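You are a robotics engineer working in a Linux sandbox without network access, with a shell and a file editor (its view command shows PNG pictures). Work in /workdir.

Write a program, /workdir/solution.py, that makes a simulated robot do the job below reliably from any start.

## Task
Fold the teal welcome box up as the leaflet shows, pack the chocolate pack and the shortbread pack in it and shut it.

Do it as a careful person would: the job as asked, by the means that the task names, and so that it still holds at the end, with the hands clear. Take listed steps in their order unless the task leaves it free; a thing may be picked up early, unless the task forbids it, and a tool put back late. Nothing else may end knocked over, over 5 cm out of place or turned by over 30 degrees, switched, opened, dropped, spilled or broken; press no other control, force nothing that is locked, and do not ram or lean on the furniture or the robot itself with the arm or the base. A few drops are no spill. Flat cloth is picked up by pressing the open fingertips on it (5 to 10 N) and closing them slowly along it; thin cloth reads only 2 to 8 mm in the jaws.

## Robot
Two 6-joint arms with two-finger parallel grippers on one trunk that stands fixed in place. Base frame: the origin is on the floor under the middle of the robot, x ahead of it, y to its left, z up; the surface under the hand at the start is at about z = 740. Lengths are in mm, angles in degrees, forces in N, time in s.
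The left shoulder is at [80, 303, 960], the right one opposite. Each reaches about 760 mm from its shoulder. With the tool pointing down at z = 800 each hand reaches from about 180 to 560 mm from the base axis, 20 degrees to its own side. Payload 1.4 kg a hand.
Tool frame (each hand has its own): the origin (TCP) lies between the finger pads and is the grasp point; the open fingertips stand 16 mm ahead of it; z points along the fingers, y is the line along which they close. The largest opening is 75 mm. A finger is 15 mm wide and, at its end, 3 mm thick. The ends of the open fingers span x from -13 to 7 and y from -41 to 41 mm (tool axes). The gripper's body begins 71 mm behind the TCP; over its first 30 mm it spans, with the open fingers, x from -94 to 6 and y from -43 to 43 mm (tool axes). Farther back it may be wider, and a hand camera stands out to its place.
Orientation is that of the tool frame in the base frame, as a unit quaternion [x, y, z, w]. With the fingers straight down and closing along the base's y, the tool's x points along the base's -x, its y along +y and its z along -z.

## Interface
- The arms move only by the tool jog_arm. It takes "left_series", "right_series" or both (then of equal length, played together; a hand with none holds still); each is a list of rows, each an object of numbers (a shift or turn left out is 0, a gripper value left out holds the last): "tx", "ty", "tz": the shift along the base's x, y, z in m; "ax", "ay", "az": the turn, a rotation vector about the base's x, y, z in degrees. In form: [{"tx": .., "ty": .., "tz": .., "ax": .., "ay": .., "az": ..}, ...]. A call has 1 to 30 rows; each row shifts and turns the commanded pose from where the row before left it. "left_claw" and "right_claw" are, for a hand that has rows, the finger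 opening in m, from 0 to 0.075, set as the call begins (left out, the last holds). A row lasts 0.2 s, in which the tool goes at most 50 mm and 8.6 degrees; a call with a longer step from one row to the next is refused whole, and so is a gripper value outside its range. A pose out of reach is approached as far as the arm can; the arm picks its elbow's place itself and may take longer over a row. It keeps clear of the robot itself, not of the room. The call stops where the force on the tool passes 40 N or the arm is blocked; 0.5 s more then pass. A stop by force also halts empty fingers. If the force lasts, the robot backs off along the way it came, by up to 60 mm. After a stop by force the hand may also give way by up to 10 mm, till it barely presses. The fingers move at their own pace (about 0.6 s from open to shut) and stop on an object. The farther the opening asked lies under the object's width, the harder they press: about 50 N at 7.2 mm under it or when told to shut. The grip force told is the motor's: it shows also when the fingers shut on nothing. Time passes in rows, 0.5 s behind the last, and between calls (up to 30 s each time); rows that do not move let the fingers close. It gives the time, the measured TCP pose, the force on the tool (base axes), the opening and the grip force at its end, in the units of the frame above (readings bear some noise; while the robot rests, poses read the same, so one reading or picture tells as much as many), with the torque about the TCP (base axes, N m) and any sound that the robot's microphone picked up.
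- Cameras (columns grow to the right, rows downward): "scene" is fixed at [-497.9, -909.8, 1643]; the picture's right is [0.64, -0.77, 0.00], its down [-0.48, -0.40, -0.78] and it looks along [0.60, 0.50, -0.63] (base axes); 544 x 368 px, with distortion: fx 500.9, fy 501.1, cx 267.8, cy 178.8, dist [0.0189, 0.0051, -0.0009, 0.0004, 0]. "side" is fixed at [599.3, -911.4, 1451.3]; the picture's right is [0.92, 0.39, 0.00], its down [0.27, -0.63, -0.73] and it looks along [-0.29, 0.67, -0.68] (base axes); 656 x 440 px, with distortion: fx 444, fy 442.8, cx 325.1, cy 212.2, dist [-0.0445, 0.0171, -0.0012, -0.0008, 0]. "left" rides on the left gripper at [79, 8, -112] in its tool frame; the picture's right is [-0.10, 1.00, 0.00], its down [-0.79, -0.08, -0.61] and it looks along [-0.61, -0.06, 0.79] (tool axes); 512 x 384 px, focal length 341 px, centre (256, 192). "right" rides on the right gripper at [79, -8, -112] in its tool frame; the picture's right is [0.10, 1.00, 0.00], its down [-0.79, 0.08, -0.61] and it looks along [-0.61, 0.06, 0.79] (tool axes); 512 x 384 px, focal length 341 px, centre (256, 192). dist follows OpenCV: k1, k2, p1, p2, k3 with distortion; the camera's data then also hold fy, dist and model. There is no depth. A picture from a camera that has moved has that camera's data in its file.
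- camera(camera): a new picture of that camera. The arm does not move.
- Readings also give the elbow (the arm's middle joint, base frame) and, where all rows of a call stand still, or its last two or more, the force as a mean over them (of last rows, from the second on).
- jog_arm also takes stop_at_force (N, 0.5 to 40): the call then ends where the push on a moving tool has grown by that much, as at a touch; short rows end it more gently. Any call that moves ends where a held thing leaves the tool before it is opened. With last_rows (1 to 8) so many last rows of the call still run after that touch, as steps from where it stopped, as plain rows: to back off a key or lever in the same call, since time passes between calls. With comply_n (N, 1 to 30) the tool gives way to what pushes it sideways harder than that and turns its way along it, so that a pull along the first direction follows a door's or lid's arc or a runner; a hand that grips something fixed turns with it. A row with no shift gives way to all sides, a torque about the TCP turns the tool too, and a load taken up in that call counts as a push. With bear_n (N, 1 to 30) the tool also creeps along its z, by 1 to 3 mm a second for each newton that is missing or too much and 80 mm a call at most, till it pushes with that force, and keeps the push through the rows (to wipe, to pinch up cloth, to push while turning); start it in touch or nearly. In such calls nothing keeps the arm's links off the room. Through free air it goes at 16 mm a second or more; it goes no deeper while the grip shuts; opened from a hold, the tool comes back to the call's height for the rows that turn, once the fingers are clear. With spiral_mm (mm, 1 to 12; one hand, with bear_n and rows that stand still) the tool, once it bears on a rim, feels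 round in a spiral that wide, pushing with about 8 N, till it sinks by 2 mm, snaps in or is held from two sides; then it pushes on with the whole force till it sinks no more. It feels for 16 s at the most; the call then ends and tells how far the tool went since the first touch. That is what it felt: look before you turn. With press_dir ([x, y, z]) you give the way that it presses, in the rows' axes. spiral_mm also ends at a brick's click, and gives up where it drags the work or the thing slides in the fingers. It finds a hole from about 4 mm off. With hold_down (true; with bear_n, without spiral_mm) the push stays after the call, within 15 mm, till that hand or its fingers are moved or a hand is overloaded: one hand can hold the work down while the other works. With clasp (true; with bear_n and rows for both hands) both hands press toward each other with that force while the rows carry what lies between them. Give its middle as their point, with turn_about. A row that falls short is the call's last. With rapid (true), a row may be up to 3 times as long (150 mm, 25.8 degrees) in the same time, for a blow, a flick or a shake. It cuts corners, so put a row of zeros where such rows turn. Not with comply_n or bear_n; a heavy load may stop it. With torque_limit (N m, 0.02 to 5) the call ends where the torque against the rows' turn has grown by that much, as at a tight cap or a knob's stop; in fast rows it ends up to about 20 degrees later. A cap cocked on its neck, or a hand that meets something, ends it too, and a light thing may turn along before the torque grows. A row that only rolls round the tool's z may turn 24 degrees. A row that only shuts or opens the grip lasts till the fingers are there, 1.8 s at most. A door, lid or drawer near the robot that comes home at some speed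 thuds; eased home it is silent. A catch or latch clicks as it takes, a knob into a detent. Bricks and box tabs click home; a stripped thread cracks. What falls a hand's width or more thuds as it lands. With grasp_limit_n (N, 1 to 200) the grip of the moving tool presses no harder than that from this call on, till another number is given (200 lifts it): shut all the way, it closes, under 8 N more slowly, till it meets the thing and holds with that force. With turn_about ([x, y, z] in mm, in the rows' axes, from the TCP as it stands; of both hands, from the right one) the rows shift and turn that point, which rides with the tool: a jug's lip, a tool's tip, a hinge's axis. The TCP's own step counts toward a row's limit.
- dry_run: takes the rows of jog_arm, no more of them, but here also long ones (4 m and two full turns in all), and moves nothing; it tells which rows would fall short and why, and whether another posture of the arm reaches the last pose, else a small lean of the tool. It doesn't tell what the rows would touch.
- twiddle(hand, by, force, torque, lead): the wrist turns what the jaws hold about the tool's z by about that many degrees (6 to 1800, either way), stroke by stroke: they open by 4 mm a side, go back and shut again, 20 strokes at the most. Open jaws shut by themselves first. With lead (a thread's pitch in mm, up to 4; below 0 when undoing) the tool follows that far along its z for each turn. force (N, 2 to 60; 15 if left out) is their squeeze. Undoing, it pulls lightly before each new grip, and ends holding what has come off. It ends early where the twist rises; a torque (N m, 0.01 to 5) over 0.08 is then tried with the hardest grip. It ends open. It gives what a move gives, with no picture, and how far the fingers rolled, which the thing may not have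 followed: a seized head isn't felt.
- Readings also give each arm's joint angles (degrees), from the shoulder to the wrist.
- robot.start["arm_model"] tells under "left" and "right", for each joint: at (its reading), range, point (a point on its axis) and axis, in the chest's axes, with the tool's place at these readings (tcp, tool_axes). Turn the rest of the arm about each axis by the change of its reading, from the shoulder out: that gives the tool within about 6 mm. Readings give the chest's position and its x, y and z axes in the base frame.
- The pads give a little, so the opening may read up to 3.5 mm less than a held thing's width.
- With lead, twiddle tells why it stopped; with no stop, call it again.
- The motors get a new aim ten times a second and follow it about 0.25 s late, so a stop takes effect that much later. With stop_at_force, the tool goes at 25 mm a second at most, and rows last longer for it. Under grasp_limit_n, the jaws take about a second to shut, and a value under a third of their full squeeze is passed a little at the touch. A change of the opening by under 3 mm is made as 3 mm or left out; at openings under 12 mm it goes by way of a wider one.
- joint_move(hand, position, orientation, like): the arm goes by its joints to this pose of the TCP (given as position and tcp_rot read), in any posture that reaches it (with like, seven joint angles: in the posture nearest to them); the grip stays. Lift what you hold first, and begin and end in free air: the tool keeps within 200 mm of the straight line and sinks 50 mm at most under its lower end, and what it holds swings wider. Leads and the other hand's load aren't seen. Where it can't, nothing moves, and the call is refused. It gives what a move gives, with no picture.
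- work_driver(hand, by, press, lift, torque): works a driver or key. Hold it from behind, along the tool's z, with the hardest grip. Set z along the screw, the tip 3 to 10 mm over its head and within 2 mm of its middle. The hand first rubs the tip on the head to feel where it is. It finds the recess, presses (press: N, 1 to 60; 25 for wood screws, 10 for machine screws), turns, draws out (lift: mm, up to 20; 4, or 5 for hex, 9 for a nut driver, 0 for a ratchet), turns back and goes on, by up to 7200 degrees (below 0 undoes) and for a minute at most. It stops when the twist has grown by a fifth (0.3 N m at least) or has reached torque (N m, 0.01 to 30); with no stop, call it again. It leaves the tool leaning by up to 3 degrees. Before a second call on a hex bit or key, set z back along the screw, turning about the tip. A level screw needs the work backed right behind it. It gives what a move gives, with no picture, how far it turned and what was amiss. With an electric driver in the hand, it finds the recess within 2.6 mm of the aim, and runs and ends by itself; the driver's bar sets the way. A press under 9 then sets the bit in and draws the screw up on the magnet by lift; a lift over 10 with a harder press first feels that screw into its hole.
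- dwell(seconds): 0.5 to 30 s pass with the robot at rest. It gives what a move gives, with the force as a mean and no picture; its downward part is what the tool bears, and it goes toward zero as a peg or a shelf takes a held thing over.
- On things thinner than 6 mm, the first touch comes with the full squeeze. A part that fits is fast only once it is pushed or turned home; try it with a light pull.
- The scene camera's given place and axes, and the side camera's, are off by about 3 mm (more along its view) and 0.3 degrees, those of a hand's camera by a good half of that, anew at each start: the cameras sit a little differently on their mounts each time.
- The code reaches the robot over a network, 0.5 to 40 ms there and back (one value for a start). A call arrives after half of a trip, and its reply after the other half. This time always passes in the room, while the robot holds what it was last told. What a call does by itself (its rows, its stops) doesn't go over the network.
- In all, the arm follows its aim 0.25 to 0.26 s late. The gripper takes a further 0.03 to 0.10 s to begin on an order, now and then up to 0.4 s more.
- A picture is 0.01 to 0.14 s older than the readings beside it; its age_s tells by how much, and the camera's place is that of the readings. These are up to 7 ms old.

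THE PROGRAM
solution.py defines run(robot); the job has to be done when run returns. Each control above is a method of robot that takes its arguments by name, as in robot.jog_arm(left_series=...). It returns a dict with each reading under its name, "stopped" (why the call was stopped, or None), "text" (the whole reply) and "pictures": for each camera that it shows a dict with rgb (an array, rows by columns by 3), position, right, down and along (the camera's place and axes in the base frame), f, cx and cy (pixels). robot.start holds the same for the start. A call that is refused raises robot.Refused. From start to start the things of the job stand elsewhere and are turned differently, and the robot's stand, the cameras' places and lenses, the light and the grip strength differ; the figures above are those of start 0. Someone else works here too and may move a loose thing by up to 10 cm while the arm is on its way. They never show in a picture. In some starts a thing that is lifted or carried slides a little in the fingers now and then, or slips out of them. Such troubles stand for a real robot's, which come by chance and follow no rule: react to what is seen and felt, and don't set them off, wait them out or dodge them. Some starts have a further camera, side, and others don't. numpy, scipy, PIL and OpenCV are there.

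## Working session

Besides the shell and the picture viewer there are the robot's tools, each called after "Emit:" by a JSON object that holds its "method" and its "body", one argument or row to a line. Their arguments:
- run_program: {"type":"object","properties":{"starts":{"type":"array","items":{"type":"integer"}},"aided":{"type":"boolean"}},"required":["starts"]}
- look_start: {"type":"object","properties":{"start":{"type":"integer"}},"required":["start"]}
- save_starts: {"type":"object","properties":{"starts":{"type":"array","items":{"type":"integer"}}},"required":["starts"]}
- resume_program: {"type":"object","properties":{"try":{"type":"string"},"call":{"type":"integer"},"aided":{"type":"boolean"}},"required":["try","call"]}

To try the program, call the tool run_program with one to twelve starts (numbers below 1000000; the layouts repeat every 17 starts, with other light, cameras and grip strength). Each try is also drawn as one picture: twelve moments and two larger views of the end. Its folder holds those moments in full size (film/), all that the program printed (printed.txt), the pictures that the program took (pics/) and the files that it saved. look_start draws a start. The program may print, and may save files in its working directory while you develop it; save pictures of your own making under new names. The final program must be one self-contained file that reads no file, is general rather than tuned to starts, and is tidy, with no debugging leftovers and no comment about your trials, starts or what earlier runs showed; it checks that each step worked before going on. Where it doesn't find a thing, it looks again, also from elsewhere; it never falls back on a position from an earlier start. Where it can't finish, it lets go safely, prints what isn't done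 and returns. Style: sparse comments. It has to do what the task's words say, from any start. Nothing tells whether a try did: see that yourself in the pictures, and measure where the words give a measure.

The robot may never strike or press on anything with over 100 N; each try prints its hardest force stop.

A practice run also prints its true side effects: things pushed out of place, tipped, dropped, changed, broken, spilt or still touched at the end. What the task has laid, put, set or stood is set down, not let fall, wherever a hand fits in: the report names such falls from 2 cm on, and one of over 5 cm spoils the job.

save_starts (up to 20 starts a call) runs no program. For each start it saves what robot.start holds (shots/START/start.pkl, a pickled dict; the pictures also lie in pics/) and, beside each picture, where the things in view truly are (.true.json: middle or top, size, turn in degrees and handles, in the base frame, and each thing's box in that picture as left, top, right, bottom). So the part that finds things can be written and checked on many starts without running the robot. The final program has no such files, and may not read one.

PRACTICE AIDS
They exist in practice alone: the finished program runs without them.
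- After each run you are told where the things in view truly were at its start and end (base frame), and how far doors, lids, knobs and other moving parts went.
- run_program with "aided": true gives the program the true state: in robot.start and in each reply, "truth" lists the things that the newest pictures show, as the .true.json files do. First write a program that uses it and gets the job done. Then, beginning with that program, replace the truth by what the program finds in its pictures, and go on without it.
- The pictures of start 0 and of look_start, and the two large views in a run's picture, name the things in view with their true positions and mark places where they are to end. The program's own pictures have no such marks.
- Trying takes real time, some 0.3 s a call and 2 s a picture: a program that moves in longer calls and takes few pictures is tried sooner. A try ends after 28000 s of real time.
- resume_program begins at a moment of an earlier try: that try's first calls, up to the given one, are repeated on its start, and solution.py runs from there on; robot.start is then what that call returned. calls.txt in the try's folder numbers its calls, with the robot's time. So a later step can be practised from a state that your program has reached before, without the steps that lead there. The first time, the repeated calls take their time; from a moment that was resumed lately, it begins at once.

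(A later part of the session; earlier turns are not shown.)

```bash
cd /workdir/dev && cat folds.py
```

```text
from job import *

# ---------------------------------------------------------------- moves

LENGTH = {'side': 49.2, 'front': 49.2, 'inner': 48.1, 'top': 54.8, 'flap': 40.8, 'wing': 40.8, 'front ear': 60.7, 'back ear': 56.7}
PLACES = {'side': (0, -35, 35), 'inner': (0, -15, 15), 'top': (0, -15, 15), 'flap': (0, -40, 40), 'wing': (222, 205, 240)}

FRONT = ['front', 'top', 'inner']


def kind(name):
    return name.strip('+-')


def carried_by(name):
    return [n for n, moved in zip(NAMES, MOVED_BY[:, CREASES.index(name)]) if moved]


def sets_to(angle):
    """Where a crease comes to rest after it has been held at an angle."""
    return max(0.65 * (angle - 11), 0)


def lowest_corner(R, ys):
    corners = np.array([(x, y, 16.0) for x in (-5, 6) for y in ys])
    return corners[(corners @ R[2]).argmin()]


def give(cell, hand, pose, push):
    """How far the arm yields to a push."""
    q = ik(hand, *pose)[0]
    return np.linalg.norm(jacobian(hand, q)[:3] @ cell.arms[hand].strain(q, push / 10)) * 10


def wrapped(angle, period=2 * np.pi):
    return (angle + period / 2) % period - period / 2


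class Hold:
    """Shut fingers pressing on a point; given a path of points, they take what they press on along it."""

    def __init__(self, cell, force, hand, path, turn, lean, spin):
        self.hand, self.push, self.options = hand, -force * UP, (hand, turn, lean, spin)
        ahead = bearing(hand, np.mean(path, 0))
        self.R = leaning(ahead + turn, lean, ahead + spin)
        self.tip = lowest_corner(self.R, (-3, 3))
        self.path = np.array(path) - self.R @ self.tip
        self.p = self.path[0]
        self.cost = give(cell, hand, (self.p, self.R), self.push) / 300

    def outline(self):
        return [(p, self.R, 0, self.push) for p in self.path[::4]] + [(self.p + 60 * UP, self.R, 0, 0 * UP)]

    def stance(self):
        return [(self.p, self.R)]


class Crease:
    """A panel's crease in the room, at one place along it."""

    def __init__(self, state, name, shift):
        parent, at, axis, _ = PANELS[name]
        R, t = panel_frame(state, parent)
        self.length = LENGTH.get(kind(name))
        self.origin = R @ [*np.add(at, np.abs(axis) * shift), 0] + t
        self.axis, self.normal = R @ [*axis, 0], R[:, 2]
        self.out = np.cross(self.normal, self.axis)

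    def along(self, angle):
        return self.out * np.cos(angle * RAD) + self.normal * np.sin(angle * RAD)


class Pinch(Crease):
    """One fingertip stands on the lying card behind a crease, while the other takes the panel's edge up and over."""
    push = -20 * UP

    def __init__(self, cell, name, rest, back, top, hand, flip, lean, shift):
        super().__init__(cell.belief.state, name, shift)
        self.hand, self.flip, self.rest, self.back, self.top = hand, flip, rest, back, top
        self.options = (hand, flip, lean, shift, top, round(back))
        self.reach = self.length * np.cos(rest * RAD)
        self.rise = self.length * np.sin(self.rest * RAD) + 25
        self.wide = 75 if rest > 50 else self.reach + back + 3
        self.R = frame(-UP + np.tan(lean * RAD) * self.axis, -flip * self.out)
        self.corner, self.hug = lowest_corner(self.R, [0])[0], self.push - 5 * self.out
        self.foot = self.origin - back * self.out + HALF * UP
        self.cost = (abs(shift - PLACES[kind(name)][0]) / 1000 + abs(lean) / 200 - top / 60 +
                     give(cell, hand, self.pose(top, 50), self.push) / 350)

    def tip(self, width, outer=False):
        return np.array([self.corner, self.flip * (-width / 2 if outer else width / 2 + 3), 16])

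    def tips(self, arm):
        p, R = arm.pose()
        return np.array([self.tip(arm.width, outer) for outer in (False, True)]) @ R.T + p

    def step_to(self, arm):
        self.foot = self.foot + self.out * ((self.tips(arm)[0] - self.foot) @ self.out)

    def pose(self, roll, width, height=0.0):
        R = rot(self.axis * roll * RAD) @ self.R
        return self.foot + height * UP - R @ self.tip(width), R

    def edgewise(self, roll, width, gap, height):
        """The outer fingertip on the table at the panel's edge."""
        R = rot(self.axis * roll * RAD) @ self.R
        return self.origin + (self.reach + gap) * self.out + (height - HALF) * UP - R @ self.tip(width, True), R

    def holding(self, angle):
        """The roll and the opening at which the outer finger holds the panel at an angle."""
        roll = np.clip(angle - 80, 0, self.top)
        tilt = (angle - roll) * RAD
        if tilt < np.pi / 2:
            return roll, self.back * np.cos(roll * RAD) + self.length * np.cos(tilt) - 3
        return roll, (self.back * np.sin(angle * RAD) + HALF * (1 + np.cos(angle * RAD))) / np.sin(tilt) - 3

    def outline(self):
        return [(*self.pose(roll, width, height), width, self.push * (height == 0))
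                for roll, width, height in ((0, self.wide, self.rise), (-3, self.wide, 0), (self.top, self.wide, 0),
                                            (self.top, self.wide - 15 if self.rest < 50 else 12, 0))]


class Grip:
    """A panel held by its faces and taken through shapes of the box. A stage is a shape (degrees by crease, or a place),
    a lift in N that leads the hand on the way there, and the seconds for which the shape is held."""
    opening, thickness, squeeze = 30, 3.0, 0

    def __init__(self, cell, name, hand, flip, lean, shift, radius, stages, cost, held=None):
        self.name, self.hand, self.stages, self.cost, self.options = name, hand, stages, cost, (hand, flip, lean, shift, stages[1][0])
        if name == 'front':
            self.opening, self.thickness, self.squeeze = 36, 9.7, 3
        at, axis = (np.array([*part, 0.0]) for part in PANELS[name][1:3])
        out = np.cross(UP, axis)
        self.R = frame(-out * np.cos(lean * RAD) + axis * np.sin(lean * RAD), flip * UP)
        self.tip = np.array([6.0 if self.R[:, 0] @ out < 0 else -5.0, 0, 16])
        self.p = at + np.abs(axis) * shift + radius * out + (self.thickness / 2 - HALF) * UP - self.R @ self.tip
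        self.states, self.held = [cell.belief.state], held or len(stages)
        for shape, _, _ in stages:
            self.states.append(shaped(self.states[-1], shape))
        del self.states[0]

    def pose(self, state, back=0.0):
        R, t = panel_frame(state, self.name)
        return R @ (self.p - back * self.R[:, 2]) + t, R @ self.R

    def steps(self, k, degrees=6.0):
        a, b = self.states[k - 1:k + 1]
        far = np.linalg.norm(self.pose(a)[0] - self.pose(b)[0]) / 2.5
        return np.linspace(a, b, int(max(np.abs(b - a)[2:].max() / RAD, far) / degrees) + 2)[1:]

    def approach(self):
        return [self.pose(self.states[0], back) for back in (45, 0)]

    def outline(self, shared=False):
        states = [state for k in range(1, self.held if shared else len(self.states)) for state in self.steps(k, 36)]
        return [(*pose, self.opening, 0 * UP) for pose in self.approach()] + [(*self.pose(state), 3, 0 * UP) for state in states] + [
            (*self.pose(self.states[-1], 45), 30, 0 * UP)] * (not shared or self.held == len(self.states))


class Prop(Grip):
    """A grip on a standing wall that steadies the box, and can tip it so that its lying panels come off the table."""

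    def __init__(self, cell, name, tilt, force, hand, flip, lean, shift):
        super().__init__(cell, name, hand, flip, lean, shift, 24, [({}, 0, 0), (tilt, 0, 0), ({'pitch': 0, 'roll': 0}, 0, 0)],
                         abs(lean) / 200 + abs(shift) / 500)
        self.force = force

    def bearing(self, state):
        """Flat on the table, the box is pressed down: by the push near the wall, and by a lean of the wall beyond it."""
        if state[-2:].any():
            return (*self.pose(np.r_[self.states[0][:-2], state[-2:]]), 0 * UP)
        return (*self.pose(shaped(self.states[0], {'front': 94})), -self.force * UP)

    def stance(self):
        return [self.pose(state) for state in self.states[:2]]


class Scoop(Grip, Crease):
    """A grip on a panel that lies low: one finger goes behind its edge, and it rights itself between the closing fingers."""
    opening = 66

    def __init__(self, cell, name, rest, hand, flip, lean, shift, stages, cost, held=None):
        Crease.__init__(self, shaped(cell.belief.state, stages[0][0]), name, shift)
        self.rest, self.low = rest, stages[0][0][name]
        room = self.edge(rest)[2] - TABLE - 3 * self.along(self.low + 90)[2] - 1
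        self.depth = min(room / max(self.along(self.low)[2], 0.1), 0.42 * self.length, 18)
        self.gap = np.clip(room - self.depth, 8, 15)
        super().__init__(cell, name, hand, flip, lean, shift, self.length - self.depth, stages, cost, held)

    def edge(self, angle):
        return self.origin + self.along(angle) * self.length - self.along(angle + 90) * HALF

    def behind(self, angle, width, depth, gap=0.0):
        R = self.pose(self.states[0])[1]
        return self.edge(angle) - depth * self.along(self.low) + (width / 2 - gap) * self.along(self.low + 90) - R @ self.tip, R

    def approach(self):
        return [self.behind(self.rest, self.opening, depth, self.gap) for depth in (-25, -4, self.depth + 1)]


# ---------------------------------------------------------------- folding


class Folder(Cell):
    def wait(self, seconds):
        self.take(self.robot.dwell(seconds=seconds))

    def presses(self, hand, paths, force, leans=(20, 40)):
        return self.choose([Hold(self, force, hand, path, turn, lean, spin) for path in paths
                            for turn in (-60, -30, 0, 30, 60) for lean in leans for spin in (90, 180, 270)], ())

    def weights(self, hand, spots, force):
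        """Ways to hold the card down at one of these spots."""
        return self.presses(hand, [[self.spot(x, y, 2 * HALF)] for x, y in spots], force)

    def props(self, hand, names, force, **tilt):
        return [prop for name in names for prop in self.choose(
            [Prop(self, name, tilt, force, hand, flip, lean, shift) for flip in (1, -1) for lean in range(-45, 46, 15) for shift in (-30, 0, 30)],
            FRONT if name == 'front' else [name])]

    def match(self, moves, skip, holds=None, room=20):
        """The best move, the hold of the other hand that goes with it, and how well they fit."""
        moves = self.choose(moves(), skip)[:14]
        if not moves or holds is None:
            return (moves[0], None, moves[0].fit) if moves else (None, None, 0.0)
        holds, best, merit = holds(), (None, None, 0.0), -np.inf
        for move in moves:
            space = self.beside(move)
            for hold in holds:
                if min(move.fit, hold.fit) - move.cost - hold.cost > merit:
                    fit = min(move.fit, hold.fit, *((space.gaps(space.arm.solve(*pose)[0], 0)[1] - room) / 25 for pose in hold.stance()))
                    if fit > 0 and fit - move.cost - hold.cost > merit:
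                        best, merit = (move, hold, fit), fit - move.cost - hold.cost
        return best

    def plan(self, purpose, moves, skip, holds=None, room=20, stay=False):
        """Choose a move and set the other hand to its hold, or out of the way. The box is moved where nothing fits."""
        move, hold, fit = self.match(moves, skip, holds, room)
        if move is None and not stay:
            here, fits = self.belief.place.copy(), []
            places = self.places(here)[1:25]
            for place in places:
                self.belief.place[:] = place
                fits.append(self.match(moves, skip, holds, room)[2])
                if fits[-1] > 0.3:
                    break
            self.belief.place[:] = here
            self.note('arranged', None, np.round(fits, 2))
            if any(fits):
                self.shift(places[np.argmax(fits)])
                move, hold, fit = self.match(moves, skip, holds, room)
        if move is None:
            raise Trouble(f'no hand can {purpose}')
        self.note(purpose, None, move.options, hold and hold.options, round(fit, 2))
        self.park(move.hand if hold else OTHER[move.hand])
        if hold:
            self.hold(hold)
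        return move, hold

    def places(self, wish):
        """Places to which the box can be slid, those nearest to the wish first."""
        here = self.belief.place
        local = box_cloud(np.zeros(3), self.belief.angles)[::3]
        things = cKDTree(np.vstack([self.fixtures] + [surface(pack.corners(), 6) for pack in self.loose().values()]))

        def gap(place):
            return min(things.query(local @ rz(place[2]).T + [*place[:2], 0], distance_upper_bound=30)[0].min(), 30)
        steps = [np.array([x, y, turn]) for x in range(-60, 61, 20) for y in range(-60, 61, 30) for turn in range(-30, 31, 10)]
        places, least = [], min(gap(here) - 6, 6)
        for step in sorted(steps, key=lambda step: np.linalg.norm(step / [20, 30, 10])):
            way = np.r_[wish[:2] - here[:2], wrapped(wish[2] - here[2])] + step * [1, 1, RAD]
            base = OUTLINES[0] @ rz((here + way)[2]).T
            if (here + way)[0] + base[:, 0].min() > self.rim[0] - 5 and gap(here + way) > 12 and all(gap(here + way * t) > least for t in (0.2, 0.4, 0.6, 0.8)):
                places.append(here + way)
                if len(places) == 25:
                    break
        return places

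    def loose(self):
        """The packs that are not in the box."""
        return {name: pack for name, pack in self.packs.items() if np.abs(self.in_box(pack.centre)[:2]).max() > 80}

    def bring(self, x, y, yaw):
        """Slide the box as near to a place as there is room."""
        for _ in range(4):
            places = self.places(np.array([x, y, yaw * RAD]))
            if not places:
                raise Trouble('there is no room for the box')
            if (np.abs(places[0] - self.belief.place) < [9, 18, 5 * RAD]).all():
                return
            self.shift(places[0])

    def shift(self, place):
        """Slide the box by a wall that stands, or else under both hands."""
        walls = ['front'] if self.belief.angle('inner') > 70 else [name for name in ('side+', 'side-') if self.belief.angle(name) > 65]
        if not walls:
            return self.drag(place)
        self.locate(self.work('move the box', lambda: [
            Grip(self, name, hand, flip, lean, shift, 25, [({}, 0, 0), ({'place': place}, 0, 0)], abs(lean) / 200 + abs(shift) / 300)
            for name in walls for hand in SIGN for flip in (1, -1) for lean in range(-45, 46, 15) for shift in (-30, 0, 30)], NAMES, stay=True))

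    def drag(self, place):
        here = self.belief.place.copy()
        for share in (1, 0.5, 0.25):
            places = np.linspace(here, here + share * (place - here), 9)
            lefts, rights = (self.presses(hand, [[rz(at[2]) @ [0, y, 0] + [*at[:2], TABLE + 2 * HALF] for at in places] for y in ys], 7, (10, 25, 40))[:12]
                             for hand, ys in (('left', (-106, -50)), ('right', (200, 106))))
            for pair in sorted(((a, b) for a in lefts for b in rights), key=lambda pair: sum(hold.cost - hold.fit for hold in pair)):
                postures = [[self.arms[hold.hand].solve(p, hold.R)[0] for p in hold.path[::4]] for hold in pair]
                if all(self.space('left', (), [(b, 0)]).gaps(a, 0)[1] > 25 for a, b in zip(*postures)):
                    self.note('drag', None, share, pair[0].options, pair[1].options, round(pair[0].fit, 2), round(pair[1].fit, 2))
                    self.park('right')
                    self.slide(pair)
                    self.belief.place[:] = places[-1]
                    self.belief.loosen(6, 3)
                    self.park('right')
                    return self.locate('left')
        raise Trouble('the hands cannot slide the box')

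    def slide(self, holds):
        """Press on something and take it along the holds' paths."""
        for hold in holds:
            self.hold(hold)
        starts = [self.arms[hold.hand].pose()[0] for hold in holds]
        ways = [hold.path[-1] - hold.p for hold in holds]
        forces = {hold.hand: hold.push - 0.35 * hold.push[2] * way / (np.linalg.norm(way) + 5) for hold, way in zip(holds, ways)}
        steps = np.linspace(0, 8, int(np.abs(ways).max() / 10) + 3)
        self.follow({hold.hand: [(np.array([np.interp(t, range(9), part) for part in hold.path.T]), hold.R) for t in steps] for hold in holds}, force=forces)
        extra = np.zeros((len(holds), 3))
        for _ in range(4):
            short = (np.add(starts, ways) - [self.arms[hold.hand].pose()[0] for hold in holds]) * [1, 1, 0]
            self.note(' short', None, *short[:, :2])
            if np.abs(short).max() < 4:
                break
            extra += np.clip(short, -20, 20)
            self.follow({hold.hand: [(hold.path[-1] + more, hold.R)] * 2 for hold, more in zip(holds, extra)}, force=forces)
        for hold in holds:
            hold.p = np.r_[self.arms[hold.hand].pose()[0][:2], hold.p[2]]
        self.follow({hold.hand: [(hold.p, hold.R, hold.push)] * 2 for hold in holds})
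        for hold in holds:
            self.unhold(hold)

    def hold(self, hold):
        hand = hold.hand
        if isinstance(hold, Prop):
            if not self.seize(hold):
                self.release(hold, hold.states[0])
                raise Trouble(f'the {hold.name} was missed')
            self.follow({hand: [hold.bearing(state) for state in hold.steps(1, 3)]}, rest=2)
            self.belief.tilt = hold.states[1][-2:]
            self.note('tipped', hand, np.degrees(rotvec(self.arms[hand].pose()[1] @ hold.pose(hold.states[0])[1].T)))
            return
        self.travel(hand, hold.p + 30 * UP, hold.R, 0)
        self.go(hand, hold.p - UP, hold.R, 8)
        self.follow({hand: [(hold.p - UP, hold.R, share * hold.push) for share in (0.25, 0.5, 0.75, 1)]}, point=hold.tip)

    def unhold(self, hold):
        if isinstance(hold, Prop):
            flat, tilt = hold.states[0], self.belief.tilt
            self.follow({hold.hand: [hold.pose(np.r_[flat[:-2], tilt * share]) for share in np.linspace(1, 0, 6 if tilt.any() else 2)]})
            self.belief.tilt = np.zeros(2)
            return self.release(hold, flat)
        self.follow({hold.hand: [(hold.p, hold.R, share * hold.push) for share in (0.6, 0.3, 0)] +
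                     [(hold.p + height * UP, hold.R) for height in (10, 25, 45, 60)]}, point=hold.tip)

    def pinch_for(self, name, rest, back, tops):
        def pinches():
            options = [Pinch(self, name, rest, back, top, hand, flip, lean, shift) for hand in SIGN for flip in (1, -1)
                       for top in tops for lean in (-35, -25, -12, 12, 25, 35) for shift in PLACES[kind(name)]]
            return [pinch for pinch in options if (pinch.foot + (pinch.wide if rest < 50 else 0) * pinch.out)[0] > self.rim[0] + 4]
        return self.plan(f'bend the {name}', pinches, carried_by(name))[0]

    def stand(self, pinch, rolls, width, claw=None, share=1.0, rest=0):
        """Roll and open the hand about its standing fingertip."""
        self.follow({pinch.hand: [pinch.pose(roll, width, -1) for roll in rolls]}, claw and {pinch.hand: claw},
                    {pinch.hand: share * pinch.push}, rest, pinch.tip(width))

    def anchor(self, pinch):
        hand, width = pinch.hand, pinch.wide
        self.travel(hand, *pinch.outline()[0][:3])
        self.land(hand, *pinch.pose(2, width), pinch.tip(width), care=np.outer(pinch.out, pinch.out))
        self.stand(pinch, [2], width, share=0.5)
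        self.stand(pinch, [2], width)
        if self.arms[hand].force[2] < 19:
            pinch.push = pinch.push * min(21 / max(self.arms[hand].force[2], 1), 1.35)
            self.stand(pinch, [2], width)

    def leave(self, pinch, roll, width):
        hand, now = pinch.hand, self.arms[pinch.hand].width
        for w in np.linspace(now, width, int((width - now) / 14) + 2)[1:]:
            self.stand(pinch, [roll], w, w, 0.6)
        self.stand(pinch, [roll], width, share=0.25)
        self.follow({hand: [pinch.pose(roll * (1 - k / 8), width, 12 * k) for k in range(1, 7)]})

    def nip(self, pinch):
        """Stand the outer fingertip on the table at the panel's edge, and roll till the inner one bears and the jaws bite."""
        hand, arm, claw, roll = pinch.hand, self.arms[pinch.hand], pinch.wide, -5.0

        def bear(load=1.0):
            point = pinch.tip(claw, True) + min(arm.grip / 10, 1) * (pinch.tip(claw) - pinch.tip(claw, True))
            self.follow({hand: [pinch.edgewise(roll, claw, 2, -1)] * 2}, {hand: claw}, {hand: load * pinch.hug}, 0, point)
            self.note(f' bear {roll:.1f}', pinch)
            return pinch.tips(arm).mean(0) @ pinch.out
        self.travel(hand, *pinch.edgewise(roll, claw, 4, pinch.rise), claw)
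        self.land(hand, *pinch.edgewise(roll, claw, 4, 0), pinch.tip(claw, True), care=np.outer(pinch.out, pinch.out))
        before = [bear(load) for load in (0.4, 0.75, 1)][-1]
        while roll < 7 and claw > pinch.reach - 4 and arm.grip < 11:
            claw -= 3.1
            after = bear()
            if after > before and arm.grip < 11:
                roll, claw = roll + 0.8, claw + 3.1 * (arm.grip < 2)
                after = bear()
            before = after
        return claw, roll

    def pry(self, name):
        """Pinch a lying panel between its edge and its crease, and roll it up till it keeps a bend."""
        pinch = self.pinch_for(name, max(self.belief.angle(name), 0), 10, (24, 32, 40, 48))
        hand, arm = pinch.hand, self.arms[pinch.hand]
        claw, roll = self.nip(pinch)
        pinch.step_to(arm)
        for ahead in range(16, pinch.top + 1, 4):
            if arm.grip < 1:
                break
            self.follow({hand: [pinch.pose(step, arm.width, -1) for step in np.linspace(roll, ahead, int((ahead - roll) / 5) + 2)[1:]]},
                        force={hand: pinch.hug}, rest=0, point=pinch.tip(arm.width))
            roll = ahead
            self.note(f' roll {roll:.0f}', pinch)
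            if arm.grip < 3.5:
                claw -= 3.1
                self.grip(hand, claw, 1)
                self.note(' closed', pinch)
        self.wait(7 if arm.grip > 1 else 0.5)
        self.note(' held', pinch)
        pinch.step_to(arm)
        self.leave(pinch, roll, pinch.wide + 3)
        self.belief.expect(name, sets_to(pinch.rest + roll), 10)
        return self.check(hand, name)

    def seize(self, grip):
        hand, (first, *others) = grip.hand, grip.approach()
        self.travel(hand, *first, grip.opening)
        for pose in others:
            self.go(hand, *pose, 7)
        if isinstance(grip, Scoop):
            width = min(grip.depth * np.tan((grip.low - grip.rest) * RAD) + 18, 56) if grip.rest < grip.low else 30
            self.follow({hand: [grip.behind(grip.rest, width, grip.depth + 1, 3)]}, {hand: width})
            self.follow({hand: [grip.behind(a, 3, grip.depth + 2) for a in np.linspace(grip.rest, grip.low, 3)]}, {hand: 0}, rest=2)
        else:
            self.grip(hand, grip.squeeze, 2)
        self.note('shut', hand, self.arms[hand].grip)
        return 0.4 * grip.thickness < self.arms[hand].width < grip.thickness + 2.5

    def release(self, grip, state):
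        self.grip(grip.hand, self.arms[grip.hand].width + 28)
        self.go(grip.hand, *grip.pose(state, 45), 12)

    def work(self, purpose, grips, skip, holds=None, stay=False):
        """Carry out the best of the grips, with the other hand in one of the holds."""
        grip, hold = self.plan(purpose, grips, skip, holds, stay=stay)
        hand, state = grip.hand, grip.states[0]
        for k, (shape, lift, seconds) in list(enumerate(grip.stages))[1:] if self.seize(grip) else ():
            if k == grip.held:
                self.unhold(hold)
                self.park(hold.hand)
                hold = None
            lead = next(iter(shape)) if lift else 'base'
            paths = {hand: [(*grip.pose(state), lift * panel_frame(state, lead)[0][:, 2]) for state in grip.steps(k)]}
            if isinstance(hold, Prop) and (grip.states[k] != state)[-2:].any():
                paths[hold.hand] = [hold.bearing(state) for state in grip.steps(k)]
            self.follow(paths)
            state = grip.states[k]
            self.belief.tilt = state[-2:]
            self.note(f'stage {k}', hand)
            if seconds:
                self.wait(seconds)
        self.release(grip, state)
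        if hold:
            if self.belief.tilt.any():
                self.go(hand, *grip.pose(state, 80), 15)
            self.unhold(hold)
        if state is not grip.states[0]:
            self.belief.assume(state)
        return hand

    def turn_up(self, name):
        """Take a side by its faces and hold it over till the crease has set."""
        rest = self.belief.angle(name)
        hand = self.work(f'take hold of the {name}', lambda: [
            Scoop(self, name, rest, hand, flip, lean, shift, [({name: low}, 0, 0), ({name: high}, 0, 9), ({name: sets_to(high) + 4}, 0, 0)],
                  0.03 * bool(shift) + abs(lean) / 200 + (low - high) / 60)
            for hand in SIGN for flip in (1, -1) for low in (65, 72, 80) for high in (110, 120, 130, 140)
            for lean in range(-45, 46, 15) for shift in PLACES[kind(name)]], carried_by(name))
        return self.check(hand, name)

    def press_over(self, name, goal, back):
        """Close the fingers on a standing panel till it lies over at an angle, and hold it there till the crease has set."""
        rest = self.belief.angle(name)
        pinch = self.pinch_for(name, rest, back, (24, 30, 36))
        self.anchor(pinch)
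        arm, claw = self.arms[pinch.hand], pinch.wide
        for angle in np.r_[rest, np.linspace(90, goal + 8, 7)]:
            roll, width = pinch.holding(angle)
            claw = min(width, claw - 3.1)
            self.stand(pinch, [roll], claw)
            self.grip(pinch.hand, claw, 1)
            if angle > goal - 5:
                self.note(f' over {angle:.0f}', pinch)
            if angle > goal - 15 and arm.grip > 3:
                break
        self.wait(10)
        self.leave(pinch, roll, 70)
        self.belief.expect(name, sets_to(goal), 10)
        return self.check(pinch.hand, name)

    def crease(self, name, goal, back):
        """The next step in working a panel up from the table and over toward the goal angle."""
        angle = self.belief.angle(name)
        if angle < 22:
            self.pry(name)
        elif angle < 48:
            self.turn_up(name)
        else:
            self.press_over(name, goal, back)
```

```bash
cd /workdir/dev && cat ears.py front.py lid.py shut.py main.py
```

```text
from folds import *


class Ears(Folder):
    def twists(self, name, hand, shift, radii, leans):
        """Grips from the upper end of a panel's crease, which turn it over by the wrist."""
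        low, down = self.belief.angle(name), -np.sign(Crease(self.belief.state, name, 0).axis[2])
        return [Grip(self, name, hand, flip, down * (90 - lean), shift, radii[flip * down > 0],
                     [({}, 0, 0), ({name: high}, 0, 8), ({name: sets_to(high) + 3}, 0, 0)], abs(lean) / 200 + (142 - high) / 40)
                for flip in (1, -1) for high in (142, 132, 115, 95, 75, 60) for lean in leans if sets_to(high) > low + 4]

    def fold_ear(self, name):
        hand = 'left' if 'front' in name else 'right'
        spots = [(x, y) for x in (-40, 40) for y in (-106, -50, 50, 106, 190)]
        self.work(f'turn the {name}', lambda: self.twists(name, hand, 117 if '+' in name else -117, {True: 37, False: 26}, range(-30, 46, 15)),
                  carried_by('side' + name[-1]), lambda: self.weights(OTHER[hand], spots, 10))
        return self.check(hand, name)
from ears import *


class Roll(Crease):
    """One fingertip pushes the inner wall over and down; then the other backs the front wall and the jaws close."""
    reach, wide = 36.0, 54.0

    def __init__(self, cell, hand, flip, lean, tilt):
        super().__init__(cell.belief.state, 'front', 0)
        self.hand, self.flip, self.tilt, self.options = hand, flip, tilt, (hand, flip, lean, tilt)
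        self.R = frame(-UP + np.tan(lean * RAD) * self.axis, -flip * self.out)
        self.tip = np.array([lowest_corner(self.R, [0])[0], flip * self.wide / 2, 16])
        self.start = cell.belief.angle('front'), cell.belief.angle('top') + cell.belief.angle('inner')
        self.cost = abs(lean) / 200 + abs(tilt - 30) / 60

    def touch(self, front, bend, gap=0.0):
        reach = np.interp(front, (40, 90), (24, self.reach))
        return (self.origin + 49.2 * self.along(front) + 6.7 * self.along(front + np.clip(bend - 8, 0, 90)) +
                reach * self.along(front + bend) - (HALF + gap) * self.along(front + bend + 90))

    def pose(self, front, bend, gap=0.0):
        R = rot(-self.axis * self.tilt * np.clip((125 - bend) / 65, 0, 1) * RAD) @ self.R
        return self.touch(front, bend, gap) - R @ self.tip, R

    def clamp(self, width, inside, height=18.0):
        """The inner fingertip so far inside the front wall's crease."""
        return self.origin - inside * self.out + height * UP - self.R @ [self.tip[0], self.flip * width / 2, 16], self.R

    def outline(self, shared=False):
        return [(*self.pose(*self.start, 30), self.wide, 0 * UP), (*self.clamp(12, 10), 12, -3 * UP)] + [
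            (*self.pose(90, bend), self.wide, -12 * UP) for bend in (60, 95, 140)]


class Press:
    """Both open fingertips pressing on top of the front wall, over its tabs."""

    def __init__(self, cell, hand, flip, lean):
        self.hand, self.width, self.push, self.options = hand, 60, -22 * UP, (hand, flip, lean)
        self.R = frame(-UP + np.tan(lean * RAD) * cell.way(0, 1), flip * cell.way(1, 0))
        self.tip = lowest_corner(self.R, [0]) if abs(lean) > 5 else np.array([0, 0, 16.0])
        self.p = cell.spot(0, -78.1, 52.2) - self.R @ self.tip
        self.cost = give(cell, hand, (self.p, self.R), self.push) / 300

    def outline(self):
        return [(self.p, self.R, self.width, self.push), (self.p + 60 * UP, self.R, self.width, 0 * UP)]


class Front(Ears):
    def bend(self):
        """How far the inner wall is turned against the front wall."""
        return self.belief.angle('top') + self.belief.angle('inner')

    def start_front(self):
        """Tip the blank by a side, so that a finger gets under the inner wall, and give that its first bend."""
        hand = self.work('bend the inner wall', lambda: [
            Scoop(self, 'top', self.bend(), 'left', flip, lean, shift,
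                  [({'top': low, 'roll': 12}, 0, 0), ({'top': 80}, 0, 8), ({'top': sets_to(80) + 3}, 0, 0)], abs(lean) / 200 + low / 60 - shift / 200)
            for flip in (1, -1) for low in (45, 55, 65) for lean in range(-45, 46, 15) for shift in (0, 25)],
            FRONT, lambda: self.props('right', ['side+'], 0, roll=12))
        return self.check(hand, 'top')

    def raise_front(self):
        """Carry the front wall up by the inner wall's edge, and then bend it well over at its top."""
        hand = self.work('raise the front', lambda: [
            Scoop(self, 'top', self.bend(), 'left', flip, lean, 0,
                  [({'top': low, 'inner': 0}, 0, 0), ({'top': 77}, 0, 0), ({'front': 90, 'top': 12}, 3, 7), ({'front': 50, 'top': 52}, 0, 0),
                   ({'front': 26, 'top': high}, -2, 8), ({'front': 40, 'top': 62, 'inner': 5}, 0, 0)], abs(lean) / 200 + (low - high) / 60, 4)
            for flip in (1, -1) for low in (65, 72) for high in (109, 116, 122) for lean in range(-45, 46, 15)],
            FRONT, lambda: self.weights('right', [(x, y) for x in (-30, 0, 30) for y in (-25, 0, 20)], 16))
        return self.check(hand, 'front')

    def seat_front(self):
        """Press the rolled wall down till its tabs click into their slots."""
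        press, _ = self.plan('press the front wall home', lambda: [
            Press(self, hand, flip, lean) for hand in SIGN for flip in (1, -1) for lean in (-20, -10, 0, 10, 20)], NAMES)
        hand = press.hand
        self.travel(hand, press.p + 30 * UP, press.R, press.width)
        self.land(hand, press.p, press.R, press.tip)
        for force in (5, 10, 15, 20, 24):
            self.follow({hand: [(press.p, press.R, -force * UP)]}, point=press.tip)
            self.note(f'press {force}', hand, self.arms[hand].force, self.heard)
            if self.locked() and force > 12:
                break
        self.wait(4)
        self.unhold(press)
        self.locate(hand)

    def locked(self):
        return self.heard.count('click') > 1

    def roll_front(self):
        roll, hold = self.plan('roll the inner wall in', lambda: [
            Roll(self, 'left', flip, lean, tilt) for flip in (1, -1) for lean in range(-30, 31, 15) for tilt in (28, 35)],
            NAMES, lambda: self.weights('right', [(x, y) for x in (-40, 0, 40) for y in (50, 106, 160)], 14))
        hand, (front, bend), arm = roll.hand, roll.start, self.arms[roll.hand]
        self.travel(hand, *roll.pose(front, bend, 30), roll.wide)
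        self.go(hand, *roll.pose(front, bend, 4), 10)
        for a in (0, 0.25, 0.5, 0.75):
            self.follow({hand: [roll.pose(front + (90 - front) * t, bend + (80 - bend) * t) for t in np.linspace(a, a + 0.25, 4)]})
            p, R = arm.pose()
            self.note('over', None, self.in_box(p + R @ roll.tip))
        force = 2.0
        for bend in (92, 104, 116, 128, 140):
            way = roll.along(bend + 180)
            for _ in range(7):
                self.follow({hand: [(*roll.pose(90, bend), force * way)]}, point=roll.tip)
                p, R = arm.pose()
                short = (roll.touch(90, bend) - p - R @ roll.tip) @ way
                self.note(f'roll {bend}', None, self.in_box(p + R @ roll.tip), f'f {force:.1f} short {short:.0f}', self.heard)
                force = np.clip(force + np.clip(short / 5, -3, 2.5), 0, 18)
                if short < 5:
                    break
        inside = (roll.origin - p - R @ roll.tip) @ roll.out
        for width in (47, 40, 33, 27, 21, 15, 10):
            inside = min(inside - 0.5, width - HALF)
            self.follow({hand: [(*roll.clamp(width, inside), -3 * UP)]}, {hand: width})
            self.note(f'clamp {width}', hand, arm.grip, self.heard)
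        self.grip(hand, 5)
        self.note('squeeze', hand, arm.grip, self.heard)
        self.wait(4)
        self.grip(hand, arm.width + 14)
        self.note('open', hand, arm.grip, self.heard)
        self.go(hand, *roll.clamp(10, 8.5, 125), 12)
        self.unhold(hold)
        self.note('off', hand)
        for name in FRONT + ['side+', 'side-', 'front ear+', 'front ear-']:
            self.belief.expect(name, 90, 4)
        self.check(hand, 'front', 4)
from front import *

LID = carried_by('back')


class Lay:
    """Shut fingertips that push the open lid down onto the table."""
    hand = 'right'

    def __init__(self, cell, turn, lean):
        self.state, self.options, ahead = cell.belief.state, (turn, lean), cell.belief.place[2] / RAD + 180
        self.angles = {name: cell.belief.angle(name) for name in ('back', 'lid')}
        self.R = leaning(ahead + turn, lean, ahead + 180)
        self.cost = abs(lean - 10) / 100 + abs(turn) / 300

    def pose(self, share, gap=0.0, force=0.0):
        R, t = panel_frame(shaped(self.state, {name: share * angle for name, angle in self.angles.items()}), 'lid')
        return R @ [0, 205, HALF + gap] + t - self.R @ lowest_corner(self.R, (-3, 3)), self.R, -force * UP

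    def outline(self, shared=False):
        return [(*self.pose(*stage)[:2], 0, 0 * UP) for stage in ((1, 35), (0, 0), (0, 80))]


class Lid(Front):
    def swing(self):
        """The lid's angle from the table behind the box."""
        return self.belief.angle('back') + self.belief.angle('lid')

    def steadying(self):
        return self.props('left', ['front'], 8)

    def raise_back(self):
        """Roll the tray over its back edge, so that the table folds the back wall up against it."""
        grip, _ = self.plan('roll the tray over', lambda: [
            Grip(self, 'front', 'right', flip, lean, shift, 22, [({}, 0, 0), ({'pitch': -high}, 0, 0), ({'pitch': 0, 'back': sets_to(high)}, 0, 0)],
                 abs(lean) / 200 + abs(shift) / 500 - high / 40)
            for flip in (1, -1) for lean in range(-45, 46, 15) for shift in (0, -25, 25) for high in (60, 70, 80, 88)], FRONT)
        hand, (p, R) = grip.hand, grip.pose(grip.states[0])
        if self.seize(grip):
            self.follow({hand: [(*grip.pose(state), -5 * UP) for state in grip.steps(1, 1.5)]}, point=(self.spot(0, 81.5) - p) @ R)
            self.note('roll', hand, np.degrees(rotvec(self.arms[hand].pose()[1] @ R.T)))
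            self.wait(9)
            self.follow({hand: [grip.pose(state) for state in grip.steps(2)]})
            self.belief.assume(grip.states[-1])
            self.belief.expect('lid', self.belief.angle('lid'), 3)
        self.release(grip, grip.states[0])
        return self.check(hand, 'back')

    def lift_lid(self):
        """Carry the back wall upright by the lid's flap, and fold the flap in if it is not yet."""
        def grips():
            rest = self.belief.angle('flap')
            ends = [[({'back': back, 'flap': high}, 0, 8), ({'back': 40, 'flap': sets_to(high) + 3}, 0, 0)]
                    for back, high in ((35, 110), (25, 110), (25, 95))] if rest < 44 else [[({'back': 36}, 0, 0)]]
            return [Scoop(self, 'flap', rest, 'right', flip, lean, shift,
                          [({'flap': low}, 0, 0), ({'back': 50, 'flap': rest}, 0, 0), ({'back': top}, 0, 8), ({'back': 50}, 0, 0)] + end,
                          abs(lean) / 200 + (low - top - sum(end[0][0].values())) / 60 + abs(shift) / 1000)
                    for flip in (1, -1) for lean in range(-45, 46, 15) for shift in (0, -25, 25)
                    for low in (max(rest, 20), max(rest + 12, 40)) for top in (90, 76, 62) for end in ends]
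        hand = self.work('take hold of the flap', grips, ['flap'] if self.swing() > 12 else LID[::-1], self.steadying)
        self.check(hand, 'back')
        return self.check(hand, 'flap')

    def fold_wing(self, name):
        hand = self.work(f'turn the {name}', lambda: [
            Scoop(self, name, self.belief.angle(name), 'right', flip, lean, shift,
                  [({name: low}, 0, 0), ({name: high}, 0, 9), ({name: sets_to(high) + 4}, 0, 0)], abs(lean) / 200 + (low - high) / 60 + abs(shift - 222) / 200)
            for flip in (1, -1) for low in (50, 60) for high in (98, 110, 125) for lean in range(-75, 76, 15) for shift in (222, 245)],
            [name], self.steadying)
        self.check(hand, 'back')
        return self.check(hand, name)

    def lay_lid(self):
        """Lay the lid back on the table, where its wings can be creased hard."""
        lay, hold = self.plan('lay the lid down', lambda: [Lay(self, turn, lean) for turn in (-45, 0, 45) for lean in (0, 10, 20, 30)],
                              LID, self.steadying)
        self.travel(lay.hand, *lay.pose(1, 35)[:2], 0)
        self.follow({lay.hand: [lay.pose(1, 10)] + [lay.pose(share) for share in np.linspace(1, 0, 12)] + [lay.pose(0, 0, 4)]})
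        self.wait(10)
        self.follow({lay.hand: [lay.pose(0, gap) for gap in (0, 10, 30, 60, 80)]})
        self.unhold(hold)
        self.belief.expect('lid', 0, 2)
        self.belief.expect('back', 0, 3)
        return self.check(lay.hand, 'back')
from lid import *


class Pin(Hold):
    """Shut fingertips on top of the front wall, leaning away from the lid's way."""

    def __init__(self, cell, x, turn, lean, spin):
        ahead = cell.belief.place[2] / RAD + 90 + turn
        self.hand, self.push, self.options = 'left', -12 * UP, (x, turn, lean, spin)
        self.R = leaning(ahead, lean, ahead + spin)
        self.tip = lowest_corner(self.R, (-3, 3)) * [0, 1, 1]
        self.p = cell.spot(x, -77, 52.2) - self.R @ self.tip
        self.path = self.p[None]
        self.cost = abs(turn) / 150 + abs(x) / 100 + (60 - lean) / 60


class Shut:
    """The open jaws over the lid's end. One fingertip pushes the lid, whose angle counts from the table behind the box;
    near the end the other hooks the flap in."""
    hand, wide, narrow, reach, bent = 'right', 75.0, 50.0, 120.0, 114.0

    def __init__(self, cell, flip, side, x):
        self.state, self.flip, self.side, self.x, self.options = cell.belief.state, flip, side, x, (flip, side, x)
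        self.rest, self.flap = cell.belief.angle('lid'), cell.belief.angle('flap')
        self.start = cell.belief.angle('back') + self.rest
        self.across, self.back = cell.way(1, 0), cell.way(0, 1)
        self.cost = abs(side) / 150 + abs(x) / 100

    def face(self, name, angle, y, flap=0.0, upright=90.0):
        """A point on the outer face of the lid or the flap, and the way into that face."""
        back = min(angle - self.rest, upright)
        R, t = panel_frame(shaped(self.state, {'back': back, 'lid': angle - back, 'flap': flap}), name)
        return R @ [self.x, y, -HALF] + t, R[:, 2]

    def pose(self, point, jaws, width):
        """The pushing fingertip at a point, with the other one lying from it along jaws."""
        R = rot(jaws * self.side * RAD) @ frame(np.cross(self.across, jaws), self.flip * jaws)
        return point - R @ [lowest_corner(R, [0])[0] * bool(self.side), -self.flip * width / 2, 16], R

    def push(self, angle, width, gap=0.0, force=0.0):
        lean = np.interp(angle, (90, 150), (35, 16))
        point, way = self.face('lid', angle, 130.6 + self.reach)
        gap += (153 - self.reach) * max(np.tan((90 - lean - angle) * RAD), 0) if angle < 90 else 0
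        return (*self.pose(point - gap * way, rot(-self.across * lean * RAD) @ -self.back, width), force * way)

    def hook(self, angle, flap):
        tip, way = self.face('flap', angle, 283.7 + np.interp(angle, (152, 168), (29, 24)), flap, 85)
        end, down = self.face('lid', angle, 283.7, 0, 85)
        along = np.cross(self.across, down)
        depth = (tip - end) @ down
        point = tip - depth * down + along * np.sqrt(self.narrow ** 2 - depth ** 2)
        return (*self.pose(point, unit(tip - point), self.narrow), max(flap - self.flap, 0) / 14 * (self.back - 0.4 * UP) - UP)

    def short(self, arm, pose):
        """How far the hand has stayed over its place."""
        return (arm.pose()[0] - pose[0]) @ unit(pose[2])

    def outline(self, shared=False):
        angles = (140,) if shared else (self.start, 65, 90, 115, 140)
        return [(*self.push(angle, self.wide)[:2], self.wide, 0 * UP) for angle in angles] + [
            (*pose[:2], self.narrow, pose[2]) for pose in (self.hook(152, self.bent), self.hook(168, self.bent - 4), self.push(180, self.narrow, 0, 6))]


class Closer(Lid):
    def close(self):
        shut, pin = self.plan('shut the lid', lambda: [
            Shut(self, flip, side, x) for flip in (1, -1) for side in range(-30, 31, 15) for x in (-12, 12)], LID, lambda: self.choose([
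                Pin(self, x, turn, lean, spin) for x in (-20, 20) for turn in range(-45, 46, 15) for lean in (52, 60) for spin in (90, 270)], NAMES), 8)
        hand, arm = shut.hand, self.arms[shut.hand]
        p, R, _ = shut.push(shut.start, shut.wide, 12)
        self.travel(hand, p - 90 * R[:, 2], R, shut.wide)
        self.go(hand, p, R, 12)
        for a, b in ((shut.start - 2, 90), (90, 126), (126, 135), (135, 144)):
            self.follow({hand: [shut.push(angle, shut.wide, 0, 1.0 * (angle > 90)) for angle in np.arange(a + 2, b + 1, 2)]})
            self.note(f'lid {b}', hand, shut.short(arm, shut.push(b, shut.wide, 0, 1)), arm.force)
        self.follow({hand: [shut.push(angle, shut.narrow, 0, 1) for angle in (146, 149, 152)]}, {hand: shut.narrow})
        self.note('narrow', hand, shut.short(arm, shut.push(152, shut.narrow, 0, 1)))
        save(self, 'half')
        lead = np.zeros(3)
        steps = [(152, flap) for flap in np.linspace(shut.flap, shut.bent, 4)] + [(158, shut.bent - 2), (163, shut.bent - 4), (168, shut.bent - 6)]
        tip = np.array([0, shut.flip * 25, 16])
        for a, b in zip(steps, steps[1:]):
            poses = [shut.hook(*stage) for stage in np.linspace(a, b, 3)[1:]]
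            for _ in range(3):
                self.follow({hand: [(p + lead, R, force) for p, R, force in poses]}, rest=0, point=tip)
                at, axes = arm.pose()
                short = poses[-1][0] + poses[-1][1] @ tip - at - axes @ tip
                lead = np.clip(lead + 0.8 * short, -25, 25)
                self.note('hook', None, b, self.in_box(poses[-1][0] + poses[-1][1] @ tip), self.in_box(at + axes @ tip), np.degrees(rotvec(axes @ poses[-1][1].T)))
                if short @ shut.back < 3 or b[1] < 100:
                    break
                poses = poses[-1:]
        self.go(hand, *shut.push(170, shut.narrow)[:2], 8, force=-UP)
        self.note('unhooked', hand)
        for force in (2, 4, 7):
            self.follow({hand: [shut.push(180, shut.narrow, 0, force)] * 2})
            self.note(f'home {force}', hand, arm.force)
        self.wait(10)
        self.follow({hand: [shut.push(180, shut.narrow, 0, 3)] + [shut.push(180, shut.narrow, gap) for gap in (0, 15, 40, 70, 100)]})
        self.note('free', hand)
        self.wait(6)
        self.unhold(pin)
        for name in LID:
            self.belief.expect(name, 90, 2)
        self.check('left', 'lid', 4)
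from packs import *

# ---------------------------------------------------------------- the job

EARS = ['front ear+', 'front ear-', 'back ear+', 'back ear-']


class Job(Packer):
    def explore(self):
        """Find the leaflet and the blank, calibrate both arms on the blank, and find the table's rim and the packs."""
        fixed = [name for name in ('scene', 'side') if name in self.robot.start['pictures']]
        views = [self.belief.view(name, self.robot.start['pictures'][name]) for name in fixed]
        for tries in range(4):
            self.belief = Belief(self.arms, self.packs)
            for hand, sign in SIGN.items():
                if tries:
                    self.travel(hand, np.array([290, (380 - 90 * tries + 60) * sign, 1050]), leaning(0, 10, 180 - 25 * sign), 75)
                    views.append(self.belief.view(hand, self.picture(hand)))
                else:
                    self.park(hand)
            views += [self.belief.view(name, self.picture(name)) for name in fixed]
            leaflet, match = find_leaflet(views)
            self.fixtures = surface(leaflet_corners(leaflet if match > 0.25 else np.array([520, -150, 0.0])), 12)
            self.belief.place[:], share = find_blank(views)
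            self.note('found', None, leaflet, round(match, 2), self.belief.place, round(share, 2))
            if share > 0.45 and all(self.calibrate(hand) for hand in SIGN):
                break
            views = views[-len(fixed):]
        else:
            raise Trouble('the blank is not to be seen')
        self.look('scene')
        views = [self.peer('right', (300, -120), 340, OVERVIEW)]
        self.park('right')
        views += [self.peer('left', at, 340, OVERVIEW) for at in ((290, 130), (400, 400), (560, 130))]
        views = [view for view in views if view]
        self.rim = find_rim(views)
        if self.rim is None:
            raise Trouble('the table is not to be seen')
        self.note('rim', None, self.rim)
        for name in PACKS:
            if self.sight_pack(name, views) < 0.8:
                self.spot_pack(name)

    def calibrate(self, hand):
        self.park(OTHER[hand])
        seen = 0
        for tries in range(12):
            seen += self.survey(hand)
            if seen == 6:
                return True
            if tries > seen + 1:
                self.belief.loosen(8, 3)
                self.look('scene')
        return False

    def next_step(self):
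        """What the box needs next: where it should stand for that, the work, and the panel that is worked on."""
        angle = self.belief.angle
        if not self.locked():
            if self.bend() > 150:
                return None, self.seat_front, None
            for name, x in (('side-', 368), ('side+', 428)):
                if angle(name) < 74:
                    return (x, -20, 180), lambda: self.crease(name, 140, 32), name
            for name in EARS:
                if angle(name) < 72:
                    return (395, -20, 180), lambda: self.fold_ear(name), name
            if self.bend() < 18:
                return (395, -20, 180), self.start_front, 'top'
            return (395, -20, 180), self.raise_front if angle('front') < 25 or self.bend() < 45 else self.roll_front, 'front'
        if self.swing() > 174:
            return None
        if angle('flap') < 44:
            return (400, 10, 180), self.lift_lid if self.swing() > 12 or angle('flap') > 30 else self.raise_back, 'back'
        for name, place in (('wing+', (420, 20, 187)), ('wing-', (400, 30, 162))):
            if angle(name) < 48:
                return (place, lambda: self.fold_wing(name), name) if self.swing() > 15 else (None, self.lift_lid, 'back')
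        for name in ('wing-', 'wing+'):
            if angle(name) < 84:
                return ((400, 10, 175), lambda: self.press_over(name, 150, 34), name) if self.swing() < 6 else (None, self.lay_lid, 'back')
        if self.swing() < 15:
            return (400, 10, 180), self.lift_lid, 'back'
        for name in sorted(PACKS, key=lambda name: name in self.loose()):
            if not self.stowed(name):
                return (400, 10, 180), lambda: self.stow(name), None
        return (400, 10, 180), self.close, 'back'

    def withdraw(self):
        """Let go of whatever the hands hold, and take them clear."""
        for hand in ('right', 'left'):
            arm = self.arms[hand]
            for tries in range(4):
                try:
                    self.sync(arm)
                    if arm.grip > 5 and arm.width > 40 and not tries:
                        p, R = arm.pose()
                        self.go(hand, np.r_[p[:2], TABLE + 18], R, 6)
                    if tries or arm.width > 40 and arm.grip > 5 or self.space(hand).gaps(arm.q, arm.width)[0] < 25:
                        if arm.grip > 1:
                            self.grip(hand, arm.width + 20)
                        p, R = arm.pose()
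                        self.go(hand, p + 40 * (UP if tries else -R[:, 2]), R, 10)
                    self.park(hand)
                    break
                except Trouble as trouble:
                    self.note('withdraw', None, trouble)
        self.belief.tilt = np.zeros(2)

    def recover(self, name):
        self.withdraw()
        self.belief.loosen(10, 4, 4)
        if name:
            self.check('left' if name in FRONT + EARS[:2] else 'right', name, 20)
        else:
            self.locate('left')

    def finish(self, until=lambda: False):
        troubles, name = 0, False
        for _ in range(90):
            try:
                if name is not False:
                    self.recover(name)
                name = None
                if not self.locked():
                    self.clear_table()
                step = self.next_step()
                if step is None or until():
                    return
                place, work, panel = step
                if place:
                    self.bring(*place)
                name = panel
                work()
                name = False
                save(self, self.robot.n)
            except Trouble as trouble:
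                self.note('TROUBLE', None, trouble)
                troubles += 1
                if troubles > TROUBLES:
                    raise
        raise Trouble('the work takes too many steps')


TROUBLES = 3
```

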